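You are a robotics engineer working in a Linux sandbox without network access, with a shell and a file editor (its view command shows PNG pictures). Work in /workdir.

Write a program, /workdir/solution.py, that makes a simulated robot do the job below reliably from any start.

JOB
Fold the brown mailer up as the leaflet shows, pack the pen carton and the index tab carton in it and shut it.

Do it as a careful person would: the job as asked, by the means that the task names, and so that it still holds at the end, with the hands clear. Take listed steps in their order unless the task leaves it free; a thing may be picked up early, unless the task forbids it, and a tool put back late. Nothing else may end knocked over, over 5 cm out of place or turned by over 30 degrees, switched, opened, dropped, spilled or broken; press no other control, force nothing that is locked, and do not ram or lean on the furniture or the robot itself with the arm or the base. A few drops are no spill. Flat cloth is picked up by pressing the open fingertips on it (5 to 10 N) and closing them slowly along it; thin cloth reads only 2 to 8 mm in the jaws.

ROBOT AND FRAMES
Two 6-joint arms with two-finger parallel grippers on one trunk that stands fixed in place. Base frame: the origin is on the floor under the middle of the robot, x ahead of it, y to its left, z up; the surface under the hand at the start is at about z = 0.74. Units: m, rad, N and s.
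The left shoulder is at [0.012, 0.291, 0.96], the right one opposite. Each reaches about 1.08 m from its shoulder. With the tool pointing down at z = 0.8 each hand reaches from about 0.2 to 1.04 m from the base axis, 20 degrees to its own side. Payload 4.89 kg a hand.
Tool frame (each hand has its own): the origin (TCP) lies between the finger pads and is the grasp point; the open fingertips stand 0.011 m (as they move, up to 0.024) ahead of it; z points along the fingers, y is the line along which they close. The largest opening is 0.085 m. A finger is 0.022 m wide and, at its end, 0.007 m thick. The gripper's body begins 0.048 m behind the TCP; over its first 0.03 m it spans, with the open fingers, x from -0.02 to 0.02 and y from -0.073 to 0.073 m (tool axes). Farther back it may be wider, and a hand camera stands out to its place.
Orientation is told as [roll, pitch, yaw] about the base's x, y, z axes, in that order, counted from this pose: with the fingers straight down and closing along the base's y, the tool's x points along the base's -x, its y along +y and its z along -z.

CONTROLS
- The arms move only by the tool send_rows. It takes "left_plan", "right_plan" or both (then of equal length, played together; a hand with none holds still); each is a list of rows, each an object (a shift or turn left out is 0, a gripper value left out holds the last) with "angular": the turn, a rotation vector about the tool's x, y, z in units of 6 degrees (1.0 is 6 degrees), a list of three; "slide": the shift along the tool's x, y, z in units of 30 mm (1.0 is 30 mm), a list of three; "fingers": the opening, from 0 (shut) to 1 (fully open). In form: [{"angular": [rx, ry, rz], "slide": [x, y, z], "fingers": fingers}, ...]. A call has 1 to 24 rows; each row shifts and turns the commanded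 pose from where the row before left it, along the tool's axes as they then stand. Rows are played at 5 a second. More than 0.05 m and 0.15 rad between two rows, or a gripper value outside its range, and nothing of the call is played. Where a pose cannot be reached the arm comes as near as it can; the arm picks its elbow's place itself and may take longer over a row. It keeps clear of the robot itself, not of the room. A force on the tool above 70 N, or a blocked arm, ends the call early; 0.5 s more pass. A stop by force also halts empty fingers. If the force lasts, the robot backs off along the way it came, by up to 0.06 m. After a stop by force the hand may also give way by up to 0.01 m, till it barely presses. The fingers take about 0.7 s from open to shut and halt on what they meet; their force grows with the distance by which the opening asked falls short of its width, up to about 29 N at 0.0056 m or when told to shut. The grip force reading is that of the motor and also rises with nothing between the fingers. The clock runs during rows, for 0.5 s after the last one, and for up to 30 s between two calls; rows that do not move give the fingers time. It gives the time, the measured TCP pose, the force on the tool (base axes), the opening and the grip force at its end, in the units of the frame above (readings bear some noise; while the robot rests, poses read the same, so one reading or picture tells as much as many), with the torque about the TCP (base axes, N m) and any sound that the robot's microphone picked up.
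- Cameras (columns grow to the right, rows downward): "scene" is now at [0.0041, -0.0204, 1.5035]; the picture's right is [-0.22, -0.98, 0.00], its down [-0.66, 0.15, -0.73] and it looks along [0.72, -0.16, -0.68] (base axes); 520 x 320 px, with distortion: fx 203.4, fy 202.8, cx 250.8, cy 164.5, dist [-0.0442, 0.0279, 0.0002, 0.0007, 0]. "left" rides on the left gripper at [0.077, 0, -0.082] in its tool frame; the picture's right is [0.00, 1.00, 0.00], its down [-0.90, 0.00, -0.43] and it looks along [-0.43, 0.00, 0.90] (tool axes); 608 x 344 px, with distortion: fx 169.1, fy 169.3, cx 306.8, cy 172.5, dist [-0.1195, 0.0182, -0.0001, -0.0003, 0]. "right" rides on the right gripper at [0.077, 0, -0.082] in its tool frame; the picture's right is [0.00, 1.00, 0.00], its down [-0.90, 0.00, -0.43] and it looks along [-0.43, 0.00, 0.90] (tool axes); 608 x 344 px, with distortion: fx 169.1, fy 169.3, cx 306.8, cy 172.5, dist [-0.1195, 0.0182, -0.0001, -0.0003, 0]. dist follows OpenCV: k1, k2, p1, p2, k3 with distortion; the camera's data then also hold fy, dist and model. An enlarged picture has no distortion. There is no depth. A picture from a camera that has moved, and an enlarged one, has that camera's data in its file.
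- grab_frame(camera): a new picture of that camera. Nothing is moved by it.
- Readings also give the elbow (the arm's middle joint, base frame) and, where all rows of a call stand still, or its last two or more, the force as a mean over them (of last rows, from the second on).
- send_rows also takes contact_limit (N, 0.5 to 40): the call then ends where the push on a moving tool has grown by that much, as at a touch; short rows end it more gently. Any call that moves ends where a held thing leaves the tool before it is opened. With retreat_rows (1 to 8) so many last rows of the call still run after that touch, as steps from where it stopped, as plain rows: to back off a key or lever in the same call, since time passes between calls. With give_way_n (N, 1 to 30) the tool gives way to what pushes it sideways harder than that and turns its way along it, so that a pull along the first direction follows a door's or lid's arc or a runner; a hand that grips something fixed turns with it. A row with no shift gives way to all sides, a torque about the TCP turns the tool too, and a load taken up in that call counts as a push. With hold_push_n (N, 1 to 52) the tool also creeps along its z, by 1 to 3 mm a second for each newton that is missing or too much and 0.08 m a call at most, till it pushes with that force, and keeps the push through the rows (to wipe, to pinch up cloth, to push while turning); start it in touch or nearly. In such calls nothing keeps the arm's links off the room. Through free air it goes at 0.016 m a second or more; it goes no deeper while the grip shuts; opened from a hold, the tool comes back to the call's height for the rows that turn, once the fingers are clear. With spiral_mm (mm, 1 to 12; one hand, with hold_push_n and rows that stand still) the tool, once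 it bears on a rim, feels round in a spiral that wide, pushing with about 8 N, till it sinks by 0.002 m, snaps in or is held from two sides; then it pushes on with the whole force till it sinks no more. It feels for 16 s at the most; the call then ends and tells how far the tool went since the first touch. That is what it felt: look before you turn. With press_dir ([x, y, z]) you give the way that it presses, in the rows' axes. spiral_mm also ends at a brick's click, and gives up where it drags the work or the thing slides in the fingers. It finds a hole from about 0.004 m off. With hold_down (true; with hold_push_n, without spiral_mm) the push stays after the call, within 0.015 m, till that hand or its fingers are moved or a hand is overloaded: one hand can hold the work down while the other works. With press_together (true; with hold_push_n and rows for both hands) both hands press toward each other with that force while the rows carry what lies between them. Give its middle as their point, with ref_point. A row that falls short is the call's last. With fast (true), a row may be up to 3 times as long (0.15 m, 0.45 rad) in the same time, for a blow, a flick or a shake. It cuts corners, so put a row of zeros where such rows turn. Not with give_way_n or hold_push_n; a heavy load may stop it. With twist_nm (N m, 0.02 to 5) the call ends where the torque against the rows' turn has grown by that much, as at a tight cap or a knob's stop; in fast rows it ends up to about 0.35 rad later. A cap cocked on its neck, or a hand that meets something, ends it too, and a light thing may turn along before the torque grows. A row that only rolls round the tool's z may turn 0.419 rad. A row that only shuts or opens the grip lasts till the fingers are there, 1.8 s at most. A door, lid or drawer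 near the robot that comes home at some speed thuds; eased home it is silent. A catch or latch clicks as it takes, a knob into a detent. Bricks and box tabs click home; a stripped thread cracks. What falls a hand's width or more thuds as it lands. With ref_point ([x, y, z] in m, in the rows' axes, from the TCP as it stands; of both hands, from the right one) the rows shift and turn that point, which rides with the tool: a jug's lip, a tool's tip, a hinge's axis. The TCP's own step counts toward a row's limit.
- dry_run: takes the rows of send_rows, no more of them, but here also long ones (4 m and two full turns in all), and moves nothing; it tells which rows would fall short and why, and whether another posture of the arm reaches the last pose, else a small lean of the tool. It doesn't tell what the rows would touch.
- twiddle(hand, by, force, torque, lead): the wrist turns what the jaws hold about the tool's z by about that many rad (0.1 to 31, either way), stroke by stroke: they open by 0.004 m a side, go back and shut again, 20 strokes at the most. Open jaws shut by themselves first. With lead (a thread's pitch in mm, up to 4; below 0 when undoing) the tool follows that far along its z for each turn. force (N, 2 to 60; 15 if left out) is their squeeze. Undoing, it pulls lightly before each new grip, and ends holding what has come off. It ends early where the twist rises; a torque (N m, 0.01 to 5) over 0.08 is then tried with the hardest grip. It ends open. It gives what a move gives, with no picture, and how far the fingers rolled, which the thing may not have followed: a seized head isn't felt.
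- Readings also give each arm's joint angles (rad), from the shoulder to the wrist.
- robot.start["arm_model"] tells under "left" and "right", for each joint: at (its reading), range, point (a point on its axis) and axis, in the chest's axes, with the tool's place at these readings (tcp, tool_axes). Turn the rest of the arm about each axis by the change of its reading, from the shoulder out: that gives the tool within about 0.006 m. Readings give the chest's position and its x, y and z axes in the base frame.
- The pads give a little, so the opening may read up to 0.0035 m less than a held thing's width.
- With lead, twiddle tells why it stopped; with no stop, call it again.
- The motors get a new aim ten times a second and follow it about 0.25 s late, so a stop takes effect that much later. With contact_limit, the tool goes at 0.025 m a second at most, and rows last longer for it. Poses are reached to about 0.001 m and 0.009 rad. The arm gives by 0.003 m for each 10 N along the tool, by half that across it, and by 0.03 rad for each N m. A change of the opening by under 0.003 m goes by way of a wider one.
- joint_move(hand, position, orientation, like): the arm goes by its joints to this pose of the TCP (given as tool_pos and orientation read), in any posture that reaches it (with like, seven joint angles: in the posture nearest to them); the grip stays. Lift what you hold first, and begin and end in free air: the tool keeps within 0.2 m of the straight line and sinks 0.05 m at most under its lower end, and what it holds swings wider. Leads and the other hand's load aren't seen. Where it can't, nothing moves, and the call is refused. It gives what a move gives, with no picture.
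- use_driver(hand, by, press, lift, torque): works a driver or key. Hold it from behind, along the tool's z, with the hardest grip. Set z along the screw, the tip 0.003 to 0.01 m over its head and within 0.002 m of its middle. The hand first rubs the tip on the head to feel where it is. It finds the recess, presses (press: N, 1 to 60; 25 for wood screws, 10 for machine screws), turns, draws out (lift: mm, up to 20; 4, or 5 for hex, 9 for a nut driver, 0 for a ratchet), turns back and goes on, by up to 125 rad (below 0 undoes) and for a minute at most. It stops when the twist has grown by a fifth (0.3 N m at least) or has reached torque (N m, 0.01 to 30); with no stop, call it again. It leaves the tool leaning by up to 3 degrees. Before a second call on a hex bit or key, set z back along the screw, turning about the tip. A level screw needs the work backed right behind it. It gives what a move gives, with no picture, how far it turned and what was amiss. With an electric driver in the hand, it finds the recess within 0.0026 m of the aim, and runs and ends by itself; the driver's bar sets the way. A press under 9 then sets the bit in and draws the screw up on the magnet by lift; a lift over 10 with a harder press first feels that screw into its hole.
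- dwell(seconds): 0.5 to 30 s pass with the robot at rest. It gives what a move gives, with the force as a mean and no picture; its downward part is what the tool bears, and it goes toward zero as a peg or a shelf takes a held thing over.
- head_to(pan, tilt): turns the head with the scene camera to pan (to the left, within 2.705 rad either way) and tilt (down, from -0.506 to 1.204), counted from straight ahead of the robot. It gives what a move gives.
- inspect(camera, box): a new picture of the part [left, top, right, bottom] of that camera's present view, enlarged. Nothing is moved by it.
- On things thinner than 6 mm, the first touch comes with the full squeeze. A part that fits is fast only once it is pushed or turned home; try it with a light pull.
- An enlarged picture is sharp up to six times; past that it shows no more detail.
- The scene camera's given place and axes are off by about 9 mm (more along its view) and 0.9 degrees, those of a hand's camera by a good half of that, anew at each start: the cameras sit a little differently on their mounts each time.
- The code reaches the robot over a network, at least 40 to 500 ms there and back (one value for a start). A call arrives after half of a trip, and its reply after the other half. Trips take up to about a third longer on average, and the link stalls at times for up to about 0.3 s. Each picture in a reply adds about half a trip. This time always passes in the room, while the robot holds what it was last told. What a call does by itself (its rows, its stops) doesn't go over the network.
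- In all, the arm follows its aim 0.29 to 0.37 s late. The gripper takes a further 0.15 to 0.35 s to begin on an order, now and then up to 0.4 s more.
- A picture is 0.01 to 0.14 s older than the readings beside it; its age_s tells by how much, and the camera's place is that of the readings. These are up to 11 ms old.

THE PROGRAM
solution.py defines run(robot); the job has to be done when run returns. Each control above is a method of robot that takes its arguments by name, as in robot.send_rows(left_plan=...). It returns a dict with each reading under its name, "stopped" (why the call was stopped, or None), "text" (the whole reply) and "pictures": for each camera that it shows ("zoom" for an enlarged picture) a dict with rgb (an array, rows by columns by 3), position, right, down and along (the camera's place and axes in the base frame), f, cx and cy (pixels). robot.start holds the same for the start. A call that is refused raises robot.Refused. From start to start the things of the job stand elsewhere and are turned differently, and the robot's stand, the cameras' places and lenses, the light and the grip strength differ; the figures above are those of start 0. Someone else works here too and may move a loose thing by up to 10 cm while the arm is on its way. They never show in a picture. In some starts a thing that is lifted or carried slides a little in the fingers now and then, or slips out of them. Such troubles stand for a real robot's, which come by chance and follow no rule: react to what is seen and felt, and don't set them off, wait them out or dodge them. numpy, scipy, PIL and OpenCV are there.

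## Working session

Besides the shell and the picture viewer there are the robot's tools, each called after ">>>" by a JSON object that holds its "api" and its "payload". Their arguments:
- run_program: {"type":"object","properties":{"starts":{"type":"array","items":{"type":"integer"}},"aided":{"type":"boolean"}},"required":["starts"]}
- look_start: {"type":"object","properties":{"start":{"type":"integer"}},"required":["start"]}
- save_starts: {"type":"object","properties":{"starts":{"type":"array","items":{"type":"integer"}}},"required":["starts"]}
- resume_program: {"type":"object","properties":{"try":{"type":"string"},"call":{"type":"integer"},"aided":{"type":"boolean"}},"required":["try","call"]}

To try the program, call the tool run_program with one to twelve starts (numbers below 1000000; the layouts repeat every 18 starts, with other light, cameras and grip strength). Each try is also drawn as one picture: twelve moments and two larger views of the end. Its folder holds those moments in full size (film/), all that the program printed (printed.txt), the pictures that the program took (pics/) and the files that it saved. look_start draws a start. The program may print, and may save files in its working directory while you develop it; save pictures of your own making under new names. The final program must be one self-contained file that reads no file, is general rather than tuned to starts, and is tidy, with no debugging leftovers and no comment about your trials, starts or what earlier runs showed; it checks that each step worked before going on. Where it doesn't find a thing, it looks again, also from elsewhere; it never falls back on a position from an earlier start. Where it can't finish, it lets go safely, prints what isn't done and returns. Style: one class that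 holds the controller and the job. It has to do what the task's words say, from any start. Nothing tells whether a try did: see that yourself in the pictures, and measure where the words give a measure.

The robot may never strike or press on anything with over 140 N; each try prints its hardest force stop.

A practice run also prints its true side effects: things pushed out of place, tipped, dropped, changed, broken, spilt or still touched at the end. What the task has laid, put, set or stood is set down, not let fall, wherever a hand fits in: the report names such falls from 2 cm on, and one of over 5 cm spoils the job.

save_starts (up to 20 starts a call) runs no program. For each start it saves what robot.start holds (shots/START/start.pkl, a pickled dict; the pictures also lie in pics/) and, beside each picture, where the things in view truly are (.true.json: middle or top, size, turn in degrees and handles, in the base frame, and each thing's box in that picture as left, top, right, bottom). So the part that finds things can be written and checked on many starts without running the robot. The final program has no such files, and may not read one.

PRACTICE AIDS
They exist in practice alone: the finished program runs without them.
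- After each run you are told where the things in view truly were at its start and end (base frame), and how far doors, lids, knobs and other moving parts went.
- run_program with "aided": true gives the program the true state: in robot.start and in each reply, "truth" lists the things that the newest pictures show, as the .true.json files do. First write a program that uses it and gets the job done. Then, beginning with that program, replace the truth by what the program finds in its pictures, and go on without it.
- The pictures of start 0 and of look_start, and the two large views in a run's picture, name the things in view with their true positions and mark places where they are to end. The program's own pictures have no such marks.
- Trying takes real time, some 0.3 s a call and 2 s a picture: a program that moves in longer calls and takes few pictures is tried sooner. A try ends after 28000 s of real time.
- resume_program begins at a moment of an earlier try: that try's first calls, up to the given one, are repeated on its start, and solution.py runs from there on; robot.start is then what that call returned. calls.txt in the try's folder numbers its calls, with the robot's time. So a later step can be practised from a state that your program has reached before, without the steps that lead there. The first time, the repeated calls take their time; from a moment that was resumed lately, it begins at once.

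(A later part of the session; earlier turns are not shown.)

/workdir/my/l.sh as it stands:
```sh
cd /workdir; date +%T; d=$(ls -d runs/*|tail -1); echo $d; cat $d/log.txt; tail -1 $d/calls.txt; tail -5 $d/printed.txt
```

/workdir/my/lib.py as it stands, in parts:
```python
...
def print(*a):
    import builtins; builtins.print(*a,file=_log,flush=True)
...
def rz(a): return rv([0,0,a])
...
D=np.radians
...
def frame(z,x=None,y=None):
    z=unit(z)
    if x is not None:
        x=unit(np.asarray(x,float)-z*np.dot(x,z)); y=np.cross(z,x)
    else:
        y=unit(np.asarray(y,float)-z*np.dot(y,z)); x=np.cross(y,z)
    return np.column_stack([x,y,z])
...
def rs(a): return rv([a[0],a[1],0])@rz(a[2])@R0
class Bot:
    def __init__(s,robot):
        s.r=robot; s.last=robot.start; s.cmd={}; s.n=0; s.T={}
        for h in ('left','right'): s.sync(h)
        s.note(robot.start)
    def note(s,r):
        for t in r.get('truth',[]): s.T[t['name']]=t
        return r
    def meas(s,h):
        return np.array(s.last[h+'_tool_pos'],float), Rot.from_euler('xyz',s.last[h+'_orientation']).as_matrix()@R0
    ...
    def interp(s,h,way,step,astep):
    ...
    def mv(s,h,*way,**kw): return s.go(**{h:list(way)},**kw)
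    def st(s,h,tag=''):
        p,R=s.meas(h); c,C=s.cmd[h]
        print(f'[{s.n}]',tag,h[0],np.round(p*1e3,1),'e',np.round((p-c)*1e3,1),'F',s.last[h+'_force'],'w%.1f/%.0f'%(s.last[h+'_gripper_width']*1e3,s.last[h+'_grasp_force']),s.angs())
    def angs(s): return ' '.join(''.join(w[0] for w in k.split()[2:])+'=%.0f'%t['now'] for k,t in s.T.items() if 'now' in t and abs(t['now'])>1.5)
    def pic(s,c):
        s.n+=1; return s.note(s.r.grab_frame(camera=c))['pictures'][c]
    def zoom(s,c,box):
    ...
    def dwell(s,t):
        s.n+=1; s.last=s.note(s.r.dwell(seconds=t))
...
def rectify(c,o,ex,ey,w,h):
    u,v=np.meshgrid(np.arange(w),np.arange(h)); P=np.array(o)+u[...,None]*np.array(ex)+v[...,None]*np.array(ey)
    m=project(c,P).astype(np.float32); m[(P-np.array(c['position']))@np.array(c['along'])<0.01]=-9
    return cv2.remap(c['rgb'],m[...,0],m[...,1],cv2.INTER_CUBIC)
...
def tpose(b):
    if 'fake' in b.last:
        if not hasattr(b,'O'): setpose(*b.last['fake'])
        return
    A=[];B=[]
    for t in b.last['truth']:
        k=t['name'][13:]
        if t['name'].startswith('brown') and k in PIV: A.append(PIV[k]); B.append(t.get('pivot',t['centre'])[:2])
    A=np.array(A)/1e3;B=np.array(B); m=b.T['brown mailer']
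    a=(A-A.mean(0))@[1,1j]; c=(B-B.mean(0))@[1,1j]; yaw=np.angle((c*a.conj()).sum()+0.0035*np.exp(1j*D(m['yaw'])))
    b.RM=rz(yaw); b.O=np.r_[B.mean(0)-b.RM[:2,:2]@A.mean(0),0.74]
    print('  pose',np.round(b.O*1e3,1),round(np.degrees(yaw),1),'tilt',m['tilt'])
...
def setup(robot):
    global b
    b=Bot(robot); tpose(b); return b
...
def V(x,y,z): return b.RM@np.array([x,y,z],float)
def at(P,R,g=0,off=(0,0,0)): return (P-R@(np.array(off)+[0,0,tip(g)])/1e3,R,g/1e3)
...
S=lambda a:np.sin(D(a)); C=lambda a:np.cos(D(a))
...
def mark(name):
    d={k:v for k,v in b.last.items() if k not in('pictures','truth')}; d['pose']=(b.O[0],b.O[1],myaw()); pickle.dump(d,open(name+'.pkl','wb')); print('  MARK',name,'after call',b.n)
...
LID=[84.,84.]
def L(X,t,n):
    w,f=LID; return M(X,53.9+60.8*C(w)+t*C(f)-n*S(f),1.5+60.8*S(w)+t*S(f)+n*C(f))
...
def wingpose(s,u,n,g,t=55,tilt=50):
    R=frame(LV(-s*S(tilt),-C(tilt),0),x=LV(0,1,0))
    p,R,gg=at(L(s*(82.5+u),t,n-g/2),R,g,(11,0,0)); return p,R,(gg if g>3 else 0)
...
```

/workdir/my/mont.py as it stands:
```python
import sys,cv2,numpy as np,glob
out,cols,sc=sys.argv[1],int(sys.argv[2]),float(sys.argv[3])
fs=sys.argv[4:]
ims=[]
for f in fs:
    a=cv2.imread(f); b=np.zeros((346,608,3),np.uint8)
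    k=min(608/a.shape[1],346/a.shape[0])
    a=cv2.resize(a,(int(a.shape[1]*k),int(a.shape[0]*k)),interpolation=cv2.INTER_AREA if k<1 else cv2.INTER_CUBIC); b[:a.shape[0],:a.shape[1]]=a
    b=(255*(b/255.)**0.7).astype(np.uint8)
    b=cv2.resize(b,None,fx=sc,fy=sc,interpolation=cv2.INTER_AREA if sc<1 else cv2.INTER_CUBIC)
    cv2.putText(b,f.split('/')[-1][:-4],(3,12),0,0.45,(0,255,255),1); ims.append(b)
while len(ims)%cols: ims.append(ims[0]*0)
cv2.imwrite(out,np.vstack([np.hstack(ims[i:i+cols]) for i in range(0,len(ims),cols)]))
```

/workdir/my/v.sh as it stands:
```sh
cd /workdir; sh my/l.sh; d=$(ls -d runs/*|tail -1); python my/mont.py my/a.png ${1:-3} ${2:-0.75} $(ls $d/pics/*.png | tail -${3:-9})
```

View /workdir/my/a.png

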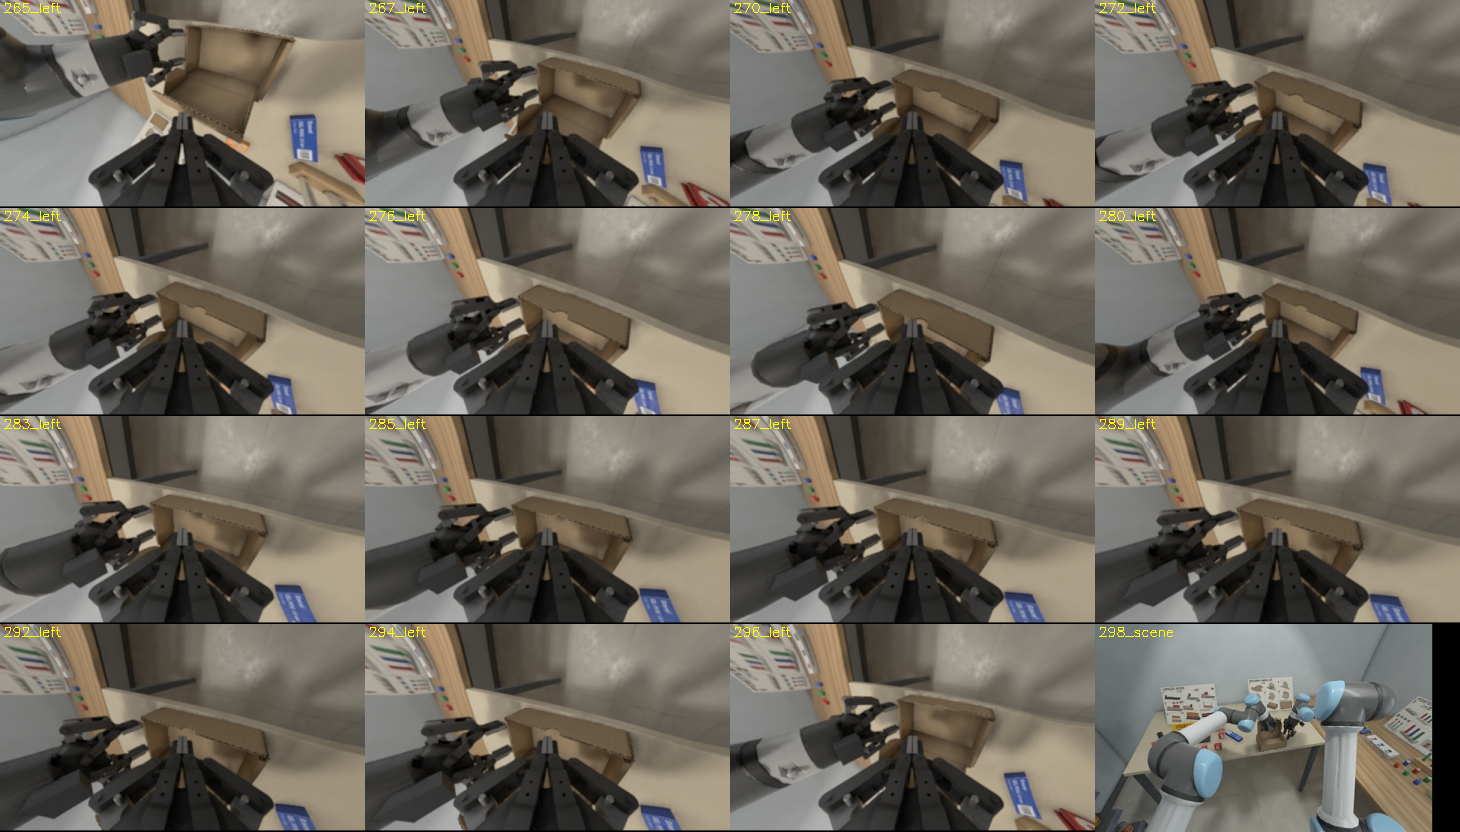

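```bash
cd /workdir; python - <<'E'
s=open('my/lib.py').read()
s=s.replace("if 'now' in t and abs(t['now'])>1.5)","if 'now' in t and abs(t['now'])>1.5 and not (SKIP and k.endswith(SKIP)))").replace("class Bot:","SKIP=()\nclass Bot:")
open('my/lib.py','w').write(s)
E
cat > my/e17.py <<'E'
SKIP=('outer wall','inner wall','top','ear')
def run(robot):
    b=setup(robot); h='left'; s=-1; g=38; l=10; tl=38
    z=V(-s*S(tl),S(l)*C(tl),-C(l)*C(tl)); R=frame(z,y=V(0,C(l),S(l)))
    if R[2,0]<0: R=R@rz(np.pi)
    def K(f,th,up=0,fwd=0):
        LID[1]=f
        d1,d2=np.linalg.solve([[-C(f+th),-C(f)],[-S(f+th),-S(f)]],[g*C(l),g*S(l)])
        P=L(0,104.7+1.5*np.tan(D(th/2))-d2,-1.5)-V(0,C(l),S(l))*g/2e3
        return at(P+[0,0,up/1e3],R,g,(-11,0,0))
    def Tp(f,t=88,n=0): LID[1]=f; return at(L(0,t,-1.5-n)-V(0,C(l),S(l))*g/2e3,R,g,(-11,0,0))
    p,_,gg=K(80,122); b.mv(h,wingpose(-1,60,10,g,t=160),(p+[0,0,.06],R,gg)); b.mv(h,K(80,122),sync=False,step=.012); b.pic(h); b.st(h)
    th=lambda f:np.interp(f,[84,110,150,160,165],[120,106,104,101,97])
    for A in ((84,92,100,110,120),(130,140),(150,),(155,),(160,)):
        b.mv(h,*[K(f,th(f)) for f in A],sync=False,step=.01); b.pic(h); b.st(h,A[-1])
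    mark('in')
    for f in (162,170,175,178,180,182,184):
        b.mv(h,Tp(f),sync=False,step=.006); b.pic(h); b.st(h,f)
    b.mv(h,Tp(170,88,60)); b.pic(h); b.st(h); b.dwell(10); b.pic('scene'); b.st(h); mark('shut')
E
cat my/lib.py my/e17.py > solution.py;python my/fake.py runs/031*/hold.pkl
```

```text
call 1 left ['slack 0.004'] ['p,_,gg=K(80,122); b.mv(h,wingpose(-1,60,10,g,t=160),(p+[0,0,.06],R,gg)']
call 2 left ['slack 0.004'] ['p,_,gg=K(80,122); b.mv(h,wingpose(-1,60,10,g,t=160),(p+[0,0,.06],R,gg)']
call 4 left ['slack 0.014'] ['b.mv(h,*[K(f,th(f)) for f in A],sync=False,step=.01); b.pic(h); b.st(h']
fake ok: calls 31 time 30
```

```bash
cd /workdir; sed -i 's/tl=38/tl=42/' my/e17.py; cat my/lib.py my/e17.py > solution.py;python my/fake.py runs/031*/hold.pkl
```

```text
call 1 left ['slack 0.013'] ['p,_,gg=K(80,122); b.mv(h,wingpose(-1,60,10,g,t=160),(p+[0,0,.06],R,gg)']
call 2 left ['slack 0.013'] ['p,_,gg=K(80,122); b.mv(h,wingpose(-1,60,10,g,t=160),(p+[0,0,.06],R,gg)']
fake ok: calls 31 time 30
```

>>> {"api": "resume_program", "payload": {"try": "031_start5", "call": 208, "aided": true}}

```text
start 5: the program crashed; ended at 380 s after 14 calls; force stops 0; side effects: order box lid is still touched; order box flap is still touched; order box right roll is still touched; picture: runs/033_start5/film.png
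truly, at the start (base frame, m): brown mailer middle [0.814, -0.382, 0.741], turned -82.0 degrees; pen carton middle [0.851, -0.066, 0.749], turned 43.0 degrees; brown mailer inside top [0.818, -0.382, 0.743], turned -82.0 degrees; index tab carton middle [1.039, -0.155, 0.749], turned -86.0 degrees; figure six block middle [0.78, 0.082, 0.765], turned -93.0 degrees; figure two block middle [0.77, 0.172, 0.765], turned -84.0 degrees; figure three block middle [0.89, 0.057, 0.765], turned -85.0 degrees; word block middle [0.77, 0.282, 0.765], turned -92.0 degrees; brown mailer left inner wall middle [0.787, -0.193, 0.741], turned to 0.0 degrees (shut 90.0, open 0.0); brown mailer right front ear middle [0.747, -0.506, 0.741], turned to -0.0 degrees (shut 90.0, open 0.0); brown mailer front wall middle [0.73, -0.394, 0.741], turned to 0.0 degrees (shut 90.0, open 0.0); brown mailer left wall top middle [0.792, -0.226, 0.741], turned to 0.0 degrees (shut 90.0, open 0.0); grooved post middle [1.0, 0.049, 0.798], turned -180.0 degrees; grooved post middle [1.0, 0.101, 0.798], turned -180.0 degrees; sign foot middle [0.9, 0.28, 0.771], turned -90.0 degrees; brown mailer left front ear middle [0.715, -0.281, 0.741], turned to -0.0 degrees (shut 90.0, open 0.0)
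truly, at the end (base frame, m): brown mailer middle [0.745, -0.281, 0.741], turned -84.0 degrees; index tab carton middle [1.039, -0.155, 0.749], turned -86.0 degrees; brown mailer right wall top middle [0.754, -0.371, 0.803], turned to 79.8 degrees (shut 90.0, open 0.0); brown mailer right lid wing middle [0.748, -0.361, 0.803], turned to 96.2 degrees (shut 90.0, open 0.0); brown mailer tuck flap middle [0.697, -0.286, 0.817], turned to 102.8 degrees (shut 90.0, open 0.0); brown mailer lid middle [0.749, -0.281, 0.823], turned to 65.5 degrees (shut 90.0, open 0.0); brown mailer right outer wall middle [0.754, -0.374, 0.772], turned to 89.6 degrees (shut 90.0, open 0.0); brown mailer right inner wall middle [0.753, -0.367, 0.774], turned to 99.4 degrees (shut 90.0, open 0.0); brown mailer right front ear middle [0.722, -0.374, 0.772], turned to 89.5 degrees (shut 90.0, open 0.0); brown mailer front wall middle [0.69, -0.287, 0.772], turned to 87.2 degrees (shut 90.0, open 0.0); brown mailer left lid wing middle [0.733, -0.205, 0.803], turned to 103.3 degrees (shut 90.0, open 0.0); brown mailer left wall top middle [0.736, -0.191, 0.803], turned to 80.8 degrees (shut 90.0, open 0.0); brown mailer left outer wall middle [0.735, -0.188, 0.772], turned to 89.6 degrees (shut 90.0, open 0.0); figure six block middle [0.78, 0.082, 0.765], turned -93.0 degrees; grooved post middle [1.0, 0.049, 0.798], turned -180.0 degrees
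truly, parts that move: brown mailer left inner wall turns from 90 (shut) to 0 (open) degrees: 0 at the start, 0 to 98.5 on the way, 98.5 at the end; brown mailer right front ear turns from 90 (shut) to 0 (open) degrees: -0 at the start, -0 to 89.5 on the way, 89.5 at the end; brown mailer front wall turns from 90 (shut) to 0 (open) degrees: 0 at the start, 0 to 87.3 on the way, 87.2 at the end; brown mailer left wall top turns from 90 (shut) to 0 (open) degrees: 0 at the start, 0 to 81 on the way, 80.8 at the end; brown mailer left front ear turns from 90 (shut) to 0 (open) degrees: -0 at the start, -0 to 89.5 on the way, 89.5 at the end; brown mailer right wall top turns from 90 (shut) to 0 (open) degrees: 79.8 at the start, 79.8 to 79.8 on the way, 79.8 at the end; brown mailer right outer wall turns from 90 (shut) to 0 (open) degrees: 89.6 at the start, 89.6 to 89.6 on the way, 89.6 at the end; brown mailer right inner wall turns from 90 (shut) to 0 (open) degrees: 99.4 at the start, 99.4 to 99.4 on the way, 99.4 at the end
Traceback (most recent call last):
  File "solution.py", line 233, in run
    b.mv(h,Tp(f),sync=False,step=.006); b.pic(h); b.st(h,f)
    ~~~~^^^^^^^^^^^^^^^^^^^^^^^^^^^^^^
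  File "solution.py", line 76, in mv
    def mv(s,h,*way,**kw): return s.go(**{h:list(way)},**kw)
                                  ~~~~^^^^^^^^^^^^^^^^^^^^^^
  File "solution.py", line 63, in go
    if 'contact_limit' not in kw: raise RuntimeError(s.last['stopped'])
                                  ^^^^^^^^^^^^^^^^^^^^^^^^^^^^^^^^^^^^^
RuntimeError: stopped in row 4 (left hand): the held thing left the tool; the commanded pose is now the measured one
```

```bash
cd /workdir; sh my/v.sh 4 0.6 16
```

```text
14:50:42
runs/033_start5
  pose [ 750.2 -283.   740. ] -87.9 tilt 0
[3]  l [ 805.4 -273.7  922.6] e [-0.4  0.3  3.8] F [-2.1, 0.1, 7.2] w38.8/1 llw=104 rlw=96 fw=87 tf=115 bw=83
[5] 120 l [ 747.1 -276.1  896.3] e [0.4 0.1 0.6] F [0.2, 0.7, 3.4] w39.3/1 llw=103 rlw=96 fw=87 l=23 tf=113 bw=91
[7] 140 l [ 730.4 -277.   873.6] e [-0.7 -0.2  2. ] F [0.0, 1.1, 3.9] w39.7/3 llw=103 rlw=96 fw=87 l=43 tf=112 bw=91
[9] 150 l [ 725.2 -277.6  861.9] e [-1.  -0.6  2.5] F [-2.7, 1.1, 5.5] w39.7/3 llw=103 rlw=96 fw=87 l=53 tf=113 bw=91
[11] 155 l [ 722.5 -277.6  855.9] e [-1.5 -0.5  2.3] F [-2.5, 0.2, 5.1] w39.7/3 llw=103 rlw=96 fw=87 l=59 tf=112 bw=91
[13] 160 l [ 720.6 -277.9  850.4] e [-1.5 -0.8  2.7] F [-4.9, 0.5, 5.3] w39.7/3 llw=103 rlw=96 fw=87 l=64 tf=111 bw=91
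  MARK in after call 13
222 380.0 s send_rows
                                  ~~~~^^^^^^^^^^^^^^^^^^^^^^
  File "solution.py", line 63, in go
    if 'contact_limit' not in kw: raise RuntimeError(s.last['stopped'])
                                  ^^^^^^^^^^^^^^^^^^^^^^^^^^^^^^^^^^^^^
RuntimeError: stopped in row 4 (left hand): the held thing left the tool; the commanded pose is now the measured one
```

View /workdir/my/a.png

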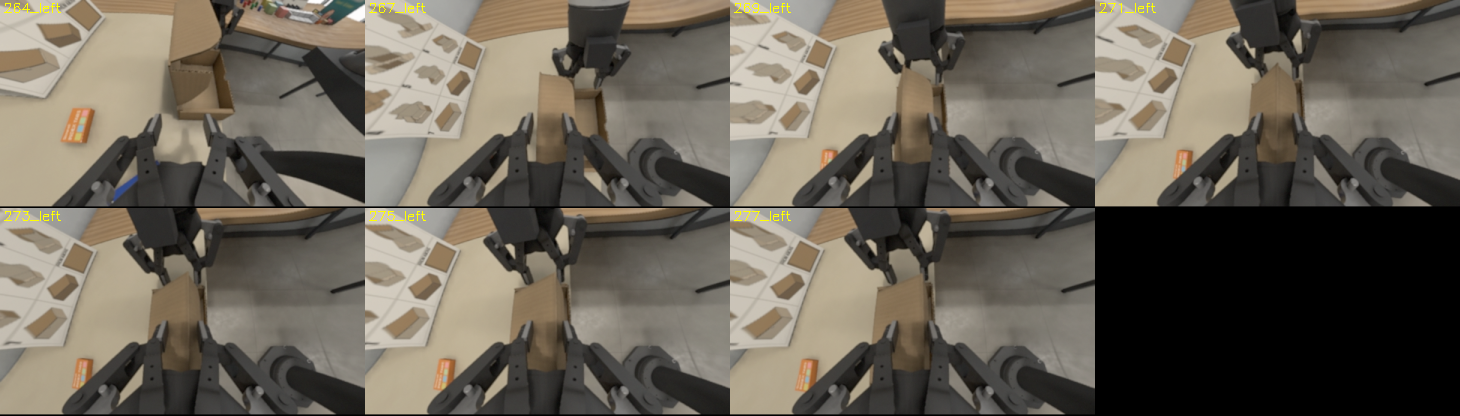

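```bash
cd /workdir; cat > my/e18.py <<'E'
SKIP=('outer wall','inner wall','top','ear')
def run(robot):
    b=setup(robot); h='left'; s=-1; g=38; l=10; R=b.cmd[h][1]; LID[0]=91
    b.st('right'); b.pic(h); tpose(b)
    def Tp(f,t=88,n=0): LID[1]=f; return at(L(0,t,-1.5-n)-V(0,C(l),S(l))*g/2e3,R,g,(-11,0,0))
    for f in (165,172,176,180,182,184):
        b.mv(h,Tp(f),sync=False,step=.006); b.pic(h); b.st(h,f)
    b.mv(h,Tp(170,88,60)); b.pic(h); b.st(h); b.dwell(10); b.pic('scene'); b.st(h); mark('shut')
E
sed -i "s/    for t in b.last\['truth'\]:/    for t in b.T.values() if 'truth' not in b.last else b.last['truth']:/" my/lib.py
cat my/lib.py my/e18.py > solution.py
```

```text
(no output)
```

>>> {"api": "resume_program", "payload": {"try": "033_start5", "call": 222, "aided": true}}

```text
start 5: the program ran to its end; ended at 405 s after 17 calls; force stops 0; side effects: order box right roll is still touched; picture: runs/034_start5/film.png
truly, at the start (base frame, m): brown mailer middle [0.814, -0.382, 0.741], turned -82.0 degrees; pen carton middle [0.851, -0.066, 0.749], turned 43.0 degrees; brown mailer inside top [0.818, -0.382, 0.743], turned -82.0 degrees; index tab carton middle [1.039, -0.155, 0.749], turned -86.0 degrees; figure six block middle [0.78, 0.082, 0.765], turned -93.0 degrees; figure two block middle [0.77, 0.172, 0.765], turned -84.0 degrees; figure three block middle [0.89, 0.057, 0.765], turned -85.0 degrees; word block middle [0.77, 0.282, 0.765], turned -92.0 degrees; brown mailer left inner wall middle [0.787, -0.193, 0.741], turned to 0.0 degrees (shut 90.0, open 0.0); brown mailer right front ear middle [0.747, -0.506, 0.741], turned to -0.0 degrees (shut 90.0, open 0.0); brown mailer front wall middle [0.73,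 -0.394, 0.741], turned to 0.0 degrees (shut 90.0, open 0.0); brown mailer left wall top middle [0.792, -0.226, 0.741], turned to 0.0 degrees (shut 90.0, open 0.0); grooved post middle [1.0, 0.049, 0.798], turned -180.0 degrees; grooved post middle [1.0, 0.101, 0.798], turned -180.0 degrees; sign foot middle [0.9, 0.28, 0.771], turned -90.0 degrees; brown mailer left front ear middle [0.715, -0.281, 0.741], turned to -0.0 degrees (shut 90.0, open 0.0)
truly, at the end (base frame, m): pen carton middle [0.888, -0.032, 0.749], turned 39.0 degrees; index tab carton middle [1.039, -0.155, 0.749], turned -86.0 degrees; brown mailer right wall top middle [0.744, -0.369, 0.803], turned to 79.8 degrees (shut 90.0, open 0.0); brown mailer right lid wing middle [0.742, -0.359, 0.78], turned to 96.1 degrees (shut 90.0, open 0.0); brown mailer right outer wall middle [0.744, -0.372, 0.772], turned to 89.6 degrees (shut 90.0, open 0.0); brown mailer right inner wall middle [0.743, -0.365, 0.774], turned to 99.5 degrees (shut 90.0, open 0.0); brown mailer lid middle [0.728, -0.28, 0.802], turned to 89.0 degrees (shut 90.0, open 0.0); brown mailer tuck flap middle [0.677, -0.289, 0.775], turned to 90.4 degrees (shut 90.0, open 0.0); brown mailer left wall top middle [0.712, -0.191, 0.803], turned to 80.8 degrees (shut 90.0, open 0.0); brown mailer front wall middle [0.673, -0.29, 0.772], turned to 86.9 degrees (shut 90.0, open 0.0); brown mailer left inner wall middle [0.713, -0.195, 0.774], turned to 98.5 degrees (shut 90.0, open 0.0); brown mailer left outer wall middle [0.711, -0.188, 0.772], turned to 89.6 degrees (shut 90.0, open 0.0); figure six block middle [0.78, 0.082, 0.765], turned -93.0 degrees; figure three block middle [0.89, 0.057, 0.765], turned -85.0 degrees
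truly, parts that move: brown mailer left inner wall turns from 90 (shut) to 0 (open) degrees: 0 at the start, 0 to 98.5 on the way, 98.5 at the end; brown mailer right front ear turns from 90 (shut) to 0 (open) degrees: -0 at the start, -0 to 89.5 on the way, 89.5 at the end; brown mailer front wall turns from 90 (shut) to 0 (open) degrees: 0 at the start, 0 to 87.3 on the way, 86.9 at the end; brown mailer left wall top turns from 90 (shut) to 0 (open) degrees: 0 at the start, 0 to 81 on the way, 80.8 at the end; brown mailer left front ear turns from 90 (shut) to 0 (open) degrees: -0 at the start, -0 to 89.5 on the way, 89.5 at the end; brown mailer right wall top turns from 90 (shut) to 0 (open) degrees: 79.8 at the start, 79.8 to 79.8 on the way, 79.8 at the end; brown mailer right outer wall turns from 90 (shut) to 0 (open) degrees: 89.6 at the start, 89.6 to 89.6 on the way, 89.6 at the end; brown mailer right inner wall turns from 90 (shut) to 0 (open) degrees: 99.4 at the start, 99.4 to 99.5 on the way, 99.5 at the end
```

```bash
cd /workdir; sh my/v.sh 4 0.6 8
```

```text
14:52:57
runs/034_start5
  pose [ 744.6 -280.8  740. ] -84.1 tilt 0
[0]  r [ 741.  -388.1  822.5] e [0. 0. 0.] F [1.5, -0.1, 1.0] w50.1/0 rlw=96 tf=103 l=66 fw=87 llw=103 bw=91
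  pose [ 744.6 -280.8  740. ] -84.1 tilt 0
[3] 165 l [ 691.  -278.3  847. ] e [1.1 0.8 0.1] F [0.4, 1.9, 2.4] w38.4/1 rlw=96 tf=102 l=69 fw=87 llw=103 bw=91
[5] 172 l [ 688.  -279.2  836.5] e [0.4 0.1 0.1] F [0.4, -0.4, 3.3] w38.4/0 rlw=96 tf=98 l=78 fw=87 llw=103 bw=91
[7] 176 l [ 687.  -279.2  829.8] e [ 0.1  0.2 -0.5] F [-1.0, -0.7, 1.6] w38.4/0 rlw=96 tf=95 l=84 fw=87 llw=103 bw=91
[9] 180 l [ 687.4 -278.7  823.8] e [ 0.9  0.8 -0.4] F [-0.8, -0.7, 3.2] w38.4/0 rlw=96 tf=91 l=89 fw=87 llw=103 bw=91
[11] 182 l [ 687.4 -278.7  823.4] e [0.9 0.8 2.3] F [-1.4, -0.4, 4.9] w38.4/0 rlw=96 tf=90 l=89 fw=87 llw=103 bw=91
[13] 184 l [ 687.3 -279.   822.2] e [0.7 0.4 4.1] F [-0.7, -0.9, 9.0] w38.4/0 rlw=96 tf=89 l=90 fw=87 llw=103 bw=91
[15]  l [ 699.1 -277.4  896.9] e [0. 0. 0.] F [0.8, 0.2, 0.5] w38.4/0 rlw=96 tf=90 l=89 fw=87 llw=103 bw=91
[17]  l [ 698.9 -277.5  897. ] e [-0.2 -0.1  0.1] F [0.0, -0.4, 0.0] w38.4/0 rlw=96 tf=90 l=89 fw=87 llw=103 bw=91
  MARK shut after call 17
239 404.9 s grab_frame
```

View /workdir/my/a.png

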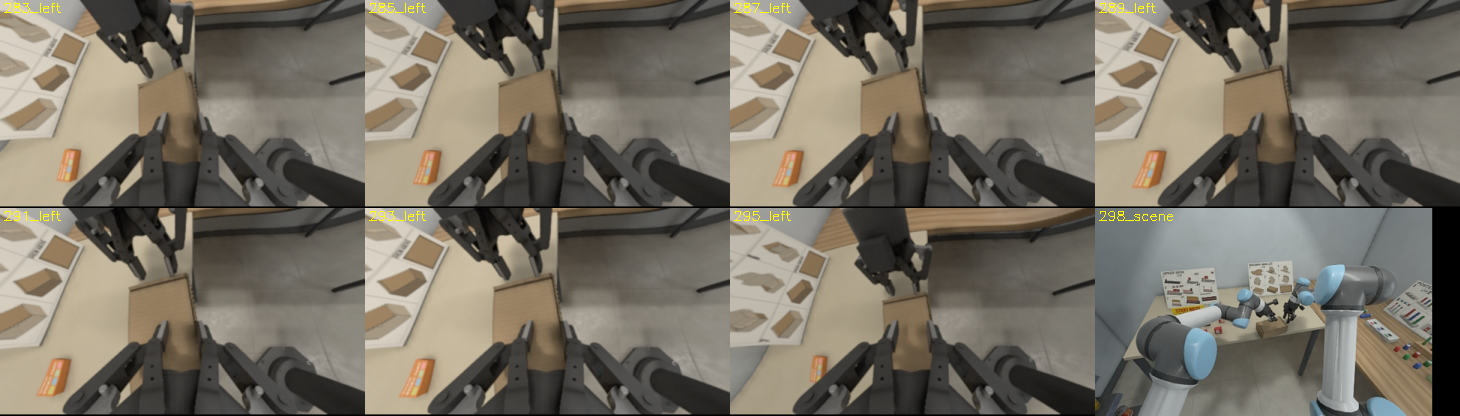

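```bash
cd /workdir; cat > my/t1.py <<'E'
import sys; sys.path.insert(0,'/workdir/my')
from lib import *
import builtins; print=builtins.print
ims=[]
for i in range(18):
    st=pickle.load(open(f'shots/{i}/start.pkl','rb')); c=st['pictures']['scene']
    T={}
    for k in('scene','left','right'):
        for t in json.load(open(f'shots/{i}/pics/000_{k}.true.json'))['things']: T[t['name']]=t
    a=rectify(c,(1.25,0.25,.74),(0,-.004,0),(-.004,0,0),260,190)[:,:,::-1].copy()
    px=lambda x,y:(int((0.25-y)/.004),int((1.25-x)/.004))
    e=T['figure six block']['centre'][0]-.1
    cv2.circle(a,px(e+.09,-.33),int(.245/.004),(0,255,0),1); cv2.line(a,px(e,.25),px(e,-.8),(0,0,255),1)
    cv2.putText(a,str(i),(3,14),0,.5,(0,255,255)); ims.append(a)
    f=lambda n:(round(T[n]['centre'][0]-e,2),round(T[n]['centre'][1],2),int(T[n]['yaw'])) if n in T else None
    print(i,round(e,2),'M',f('brown mailer'),'P',f('pen carton'),'T',f('index tab carton'),'6',f('figure six block'),'3',f('figure three block'))
cv2.imwrite('my/a.png',np.vstack([np.hstack(ims[i:i+6]) for i in range(0,18,6)]))
print(st['pictures']['left'].keys(), {k:v for k,v in st['pictures']['left'].items() if k!='rgb'})
E
python my/t1.py; cat my/e4.py | head -40; grep -h -i -E "drag|press" runs/00[4-9]*/log.txt runs/00[4-9]*/printed.txt runs/01[01]*/log.txt 2>/dev/null | cut -c1-170 | head -20; sed -n '/^def run/,$p' runs/011*/solution.py | head -14; head -8 runs/011*/log.txt
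```

```text
0 0.63 M (0.2, -0.36, 74) P (0.14, 0.04, -124) T (0.32, -0.04, -12) 6 (0.1, 0.18, -93) 3 (0.21, 0.16, -85)
def run(robot):
    b=setup(robot)
    Rl=frame(V(0,S(53),-C(53)),x=V(0,-1,0))
    RT=lambda t: frame(V(-S(t),S(12),-C(t)),x=V(-1,0,0)) 
    lead=(11,0,0)
    b.go(left=[at(M(-20,-60,120),Rl,85)],right=[at(M(90,236,100),RT(0),0,lead)])
    press('left',M(-20,-16,12),Rl,85,14); tpose(b)
    h='right'
    b.mv(h,*chk(h,[at(M(86,236,12),RT(0),0,lead)]))
    b.mv(h,at(M(86,236,-5),RT(0),0,lead),step=0.004,contact_limit=2); b.st(h)
    z0=(b.meas(h)[0]-at(M(86,236,0),RT(0),0,lead)[0])[2]*1e3; print('z0',z0)
    K=dict(sync=False,step=0.025,astep=0.14)
    b.mv(h,at(M(73,236,z0),RT(0),0,lead),step=0.004,sync=False,wait=2); b.st(h)
    b.mv(h,at(M(73,236,6),RT(0),0,lead),at(M(73,235.5,14),RT(3),0,lead),at(M(73,234.5,24),RT(10),0,lead),**K); b.st(h)
    b.mv(h,at(M(72,232,36),RT(50),0,lead),at(M(55,230,38),RT(52),0,lead),**K); b.st(h); b.pic(h)
    RS=lambda a: frame(V(-S(52),S(12)*max(0,1-a/60),-C(52)),x=V(-1,0,0)) 
    def arc(a): return at(M(55,54+182*C(a)+14*S(a),1.5+182*S(a)-14*C(a)),RS(a),0,lead)
    b.mv(h,*chk(h,[arc(a) for a in range(22,91,7)]),**K); b.st(h)
    b.mv(h,*[arc(a) for a in range(92,135,7)],**K); b.st(h); b.st('left'); b.pic(h)
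    b.mv(h,arc(138),**K); b.st(h); b.dwell(8); b.st(h);b.st('left')
    b.mv(h,*[arc(a) for a in range(130,55,-7)],**K); b.st(h); tpose(b); b.pic('scene')
[5] press r [ 813.9 -382.8  753.4] e [0.  0.  3.3] F [-0.9, 0.5, 6.4] 
def run(robot):
    b=setup(robot)
    R=frame([0,0,-1],y=V(-1,0,0))
    b.mv('right',at(M(0,0,150),R,85)); b.pic('right')
    press('right',M(0,0,3),R,85,3.5)
    p,R=b.cmd['right']
    b.mv('right',(p+[-0.03,0,0],R),sync=False,step=0.01);b.st('right');tpose(b)
    p,R=b.cmd['right']
    b.mv('right',(p,rz(D(-30))@R),sync=False,astep=0.08);b.st('right');tpose(b);print(b.last['right_wrist_torque'])
    b.mv('right',(p+[0,0,0.002],R),sync=False,astep=0.08);b.st('right');tpose(b);print(b.last['right_wrist_torque'])
    b.mv('right',(p-[0,0,0.004],R),(p-[0,0,0.004],rz(D(-8))@R),sync=False,astep=0.08);b.st('right');tpose(b);print(b.last['right_wrist_torque'])
    for i in range(2):
        p,R=b.cmd['right']; Q=rz(D(-90))@b.RM.T
        b.mv('right',(np.array([0.74,-0.28,0.74])+Q@(p-b.O),Q@R),sync=False,step=0.02,astep=0.08);b.st('right');tpose(b)
  pose [ 813.7 -382.2  740. ] -81.9 tilt 0
[5] press r [ 813.9 -382.8  753.4] e [0.  0.  3.3] F [-0.9, 0.5, 6.4] 
[6]  r [ 785.2 -382.9  753.8] e [ 1.3 -0.1  3.7] F [1.9, -0.1, 5.7] 
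  pose [ 791.2 -383.6  740. ] -82.0 tilt 0
[7]  r [ 784.1 -382.8  753.6] e [0.2 0.  3.5] F [0.3, 0.3, 5.4] 
  pose [ 791.4 -383.6  740. ] -82.2 tilt 0
[0.04, 0.07, 0.16]
[8]  r [ 784.1 -382.8  753.7] e [0.2 0.  1.6] F [0.3, 1.1, 2.8] Traceback (most recent call last):
  File "/workdir/my/t1.py", line 12, in <module>
    e=T['figure six block']['centre'][0]-.1
      ~^^^^^^^^^^^^^^^^^^^^
KeyError: 'figure six block'
```

View /workdir/my/a.png

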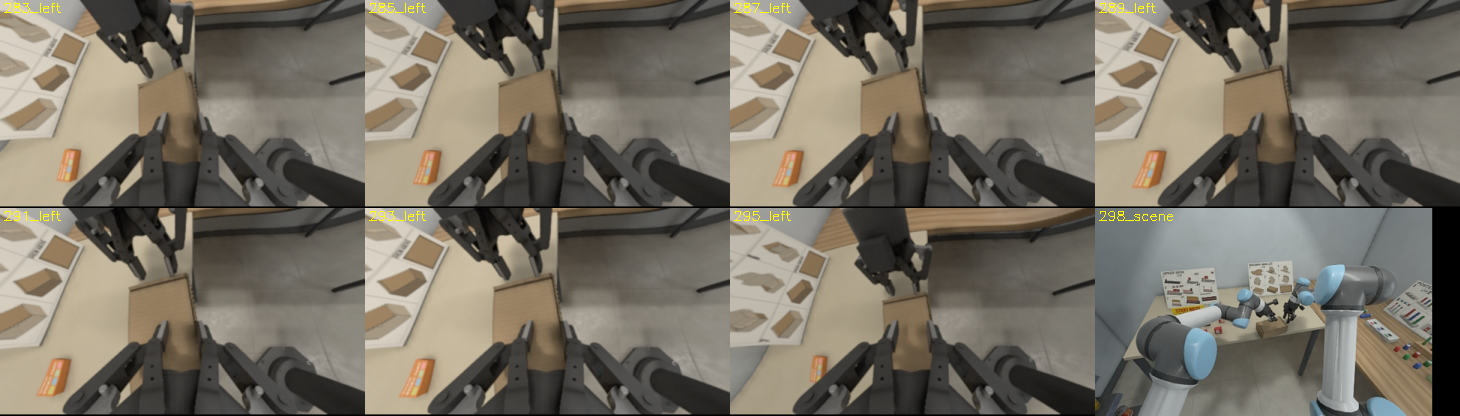

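```bash
cd /workdir; sed -i "s/e=T\['figure six block'\]\['centre'\]\[0\]-.1/e=T['figure six block']['centre'][0]-.1 if 'figure six block' in T else T['figure three block']['centre'][0]-.21 if 'figure three block' in T else 0/" my/t1.py; python my/t1.py; sed -n 8,30p runs/011*/log.txt
```

```text
0 0.63 M (0.2, -0.36, 74) P (0.14, 0.04, -124) T (0.32, -0.04, -12) 6 (0.1, 0.18, -93) 3 (0.21, 0.16, -85)
1 0 M (0.8, -0.48, -21) P (0.94, -0.13, -63) T (0.66, -0.25, 139) 6 None 3 None
2 0.58 M (0.25, -0.21, 178) P (0.09, 0.03, 74) T (0.26, 0.05, -134) 6 (0.1, 0.18, -93) 3 (0.21, 0.16, -85)
3 0.63 M (0.15, -0.37, -124) P (0.11, -0.12, 89) T (0.33, -0.04, 151) 6 (0.1, 0.18, -93) 3 (0.21, 0.16, -85)
4 0.68 M (0.12, -0.41, -74) P (0.14, -0.06, -136) T (0.26, -0.03, -101) 6 (0.1, 0.08, -93) 3 None
5 0.68 M (0.13, -0.38, -82) P (0.17, -0.07, 43) T (0.36, -0.15, -86) 6 (0.1, 0.08, -93) 3 (0.21, 0.06, -85)
6 0.58 M (0.15, -0.36, -108) P (0.13, 0.0, 69) T (0.38, -0.09, 155) 6 (0.1, 0.18, -93) 3 None
7 0.58 M (0.15, -0.42, -121) P (0.14, -0.1, 128) T (0.31, -0.06, 4) 6 (0.1, 0.18, -93) 3 (0.21, 0.16, -85)
8 0.58 M (0.21, -0.34, -180) P (0.14, -0.12, -80) T (0.32, -0.12, -4) 6 (0.1, 0.13, -93) 3 (0.21, 0.11, -85)
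9 0.58 M (0.19, -0.45, -67) P (0.09, -0.1, 83) T (0.19, -0.1, 117) 6 (0.1, 0.08, -93) 3 (0.21, 0.06, -85)
10 0.58 M (0.2, -0.33, -85) P (0.11, -0.06, -141) T (0.29, -0.02, -90) 6 (0.1, 0.13, -93) 3 (0.21, 0.11, -85)
11 0.58 M (0.2, -0.42, -51) P (0.2, -0.09, 3) T (0.35, -0.11, 23) 6 (0.1, 0.08, -93) 3 (0.21, 0.06, -85)
12 0.58 M (0.16, -0.42, -85) P (0.34, -0.2, 3) T (0.26, -0.1, -174) 6 (0.1, 0.13, -93) 3 (0.21, 0.11, -85)
13 0.58 M (0.17, -0.27, -38) P (0.11, 0.02, -109) T (0.29, 0.06, -45) 6 (0.1, 0.18, -93) 3 (0.21, 0.16, -85)
14 0 M (0.81, -0.46, -63) P (0.88, -0.02, 100) T (0.96, -0.1, -87) 6 None 3 None
15 0.63 M (0.13, -0.29, -108) P (0.13, 0.04, -60) T (0.32, -0.08, 137) 6 (0.1, 0.18, -93) 3 (0.21, 0.16, -85)
16 0.63 M (0.15, -0.24, -104) P (0.13, 0.03, -9) T (0.33, -0.06, -114) 6 (0.1, 0.18, -93) 3 (0.21, 0.16, -85)
17 0.63 M (0.09, -0.26, -92) P (0.2, 0.02, -108) T (0.34, 0.02, -161) 6 (0.1, 0.18, -93) 3 (0.21, 0.16, -85)
dict_keys(['position', 'right', 'down', 'along', 'f', 'cx', 'cy', 'fy', 'dist', 'model', 'age_s', 'rgb']) {'position': array([0.461 , 0.1583, 1.0565]), 'right': array([-0.0013,  1.    , -0.0013]), 'down': array([0.9024, 0.0018, 0.4309]), 'along': array([ 0.4309, -0.0006, -0.9024]), 'f': 169.1, 'cx': 306.8, 'cy': 172.5, 'fy': 169.3, 'dist': array([-0.1195,  0.0182, -0.0001, -0.0003,  0.    ]), 'model': 'radial', 'age_s': 0.05}
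[8]  r [ 784.1 -382.8  753.7] e [0.2 0.  1.6] F [0.3, 1.1, 2.8] 
  pose [ 791.8 -383.6  740. ] -82.0 tilt 0
[0.0, 0.0, -0.06]
[9]  r [ 784.8 -382.9  752.8] e [ 0.9 -0.1  6.7] F [-0.7, -0.5, 12.8] 
  pose [ 791.6 -383.6  740. ] -82.2 tilt 0
[-0.02, 0.06, 0.32]
[10]  r [ 736.  -280.   752.9] e [ 3.5 -1.8  6.8] F [3.3, -4.0, 12.3] 
  pose [ 754.2 -327.   740. ] -89.0 tilt 0
  stopped: stopped in row 3 (right hand): the held thing left the tool; the commanded pose is now the measured one
[11]  r [ 726.5 -247.3  753.7] e [0. 0. 0.] F [-1.2, 0.6, 3.7] 
  pose [ 747.  -306.8  740. ] -90.0 tilt 0
  pose [ 747.2 -307.2  740. ] -89.8 tilt 0
```

View /workdir/my/a.png

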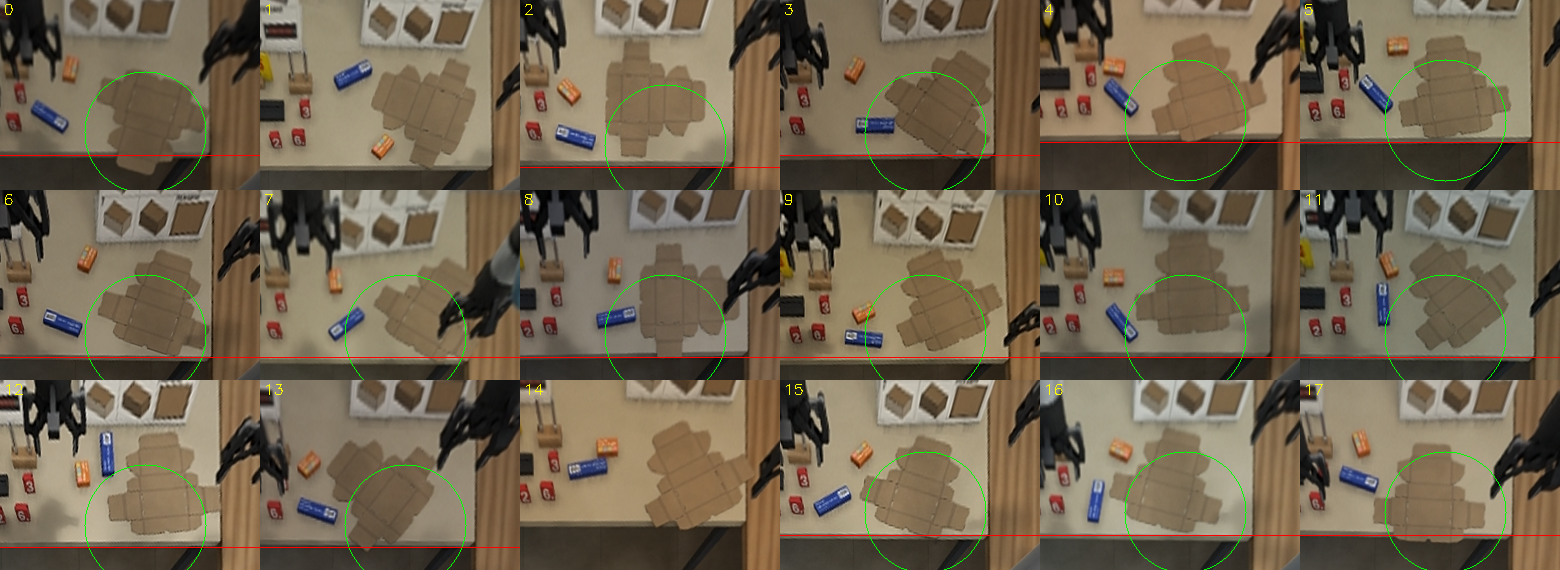

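```bash
cd /workdir; cat > my/t2.py <<'E'
import cv2,numpy as np,glob
fs=['shots/7/pics/000_right.png','shots/4/pics/000_right.png','runs/027_start5/pics/201_left.png','runs/031_start5/pics/262_left.png']
rows=[]
for f in fs:
    a=cv2.imread(f); x=np.log(cv2.GaussianBlur(a.astype(np.float32),(0,0),.7)+4)
    c1=x[...,2]-x[...,0]; c2=x[...,2]-x[...,1]
    cm=lambda c,k:cv2.applyColorMap(np.clip(c*k,0,255).astype(np.uint8),cv2.COLORMAP_TURBO)
    rows.append(np.hstack([a,cm(c1,255),cm(c2,600)]))
cv2.imwrite('my/a.png',cv2.resize(np.vstack(rows),None,fx=.8,fy=.8,interpolation=cv2.INTER_AREA))
E
python my/t2.py
```

```text
(no output)
```

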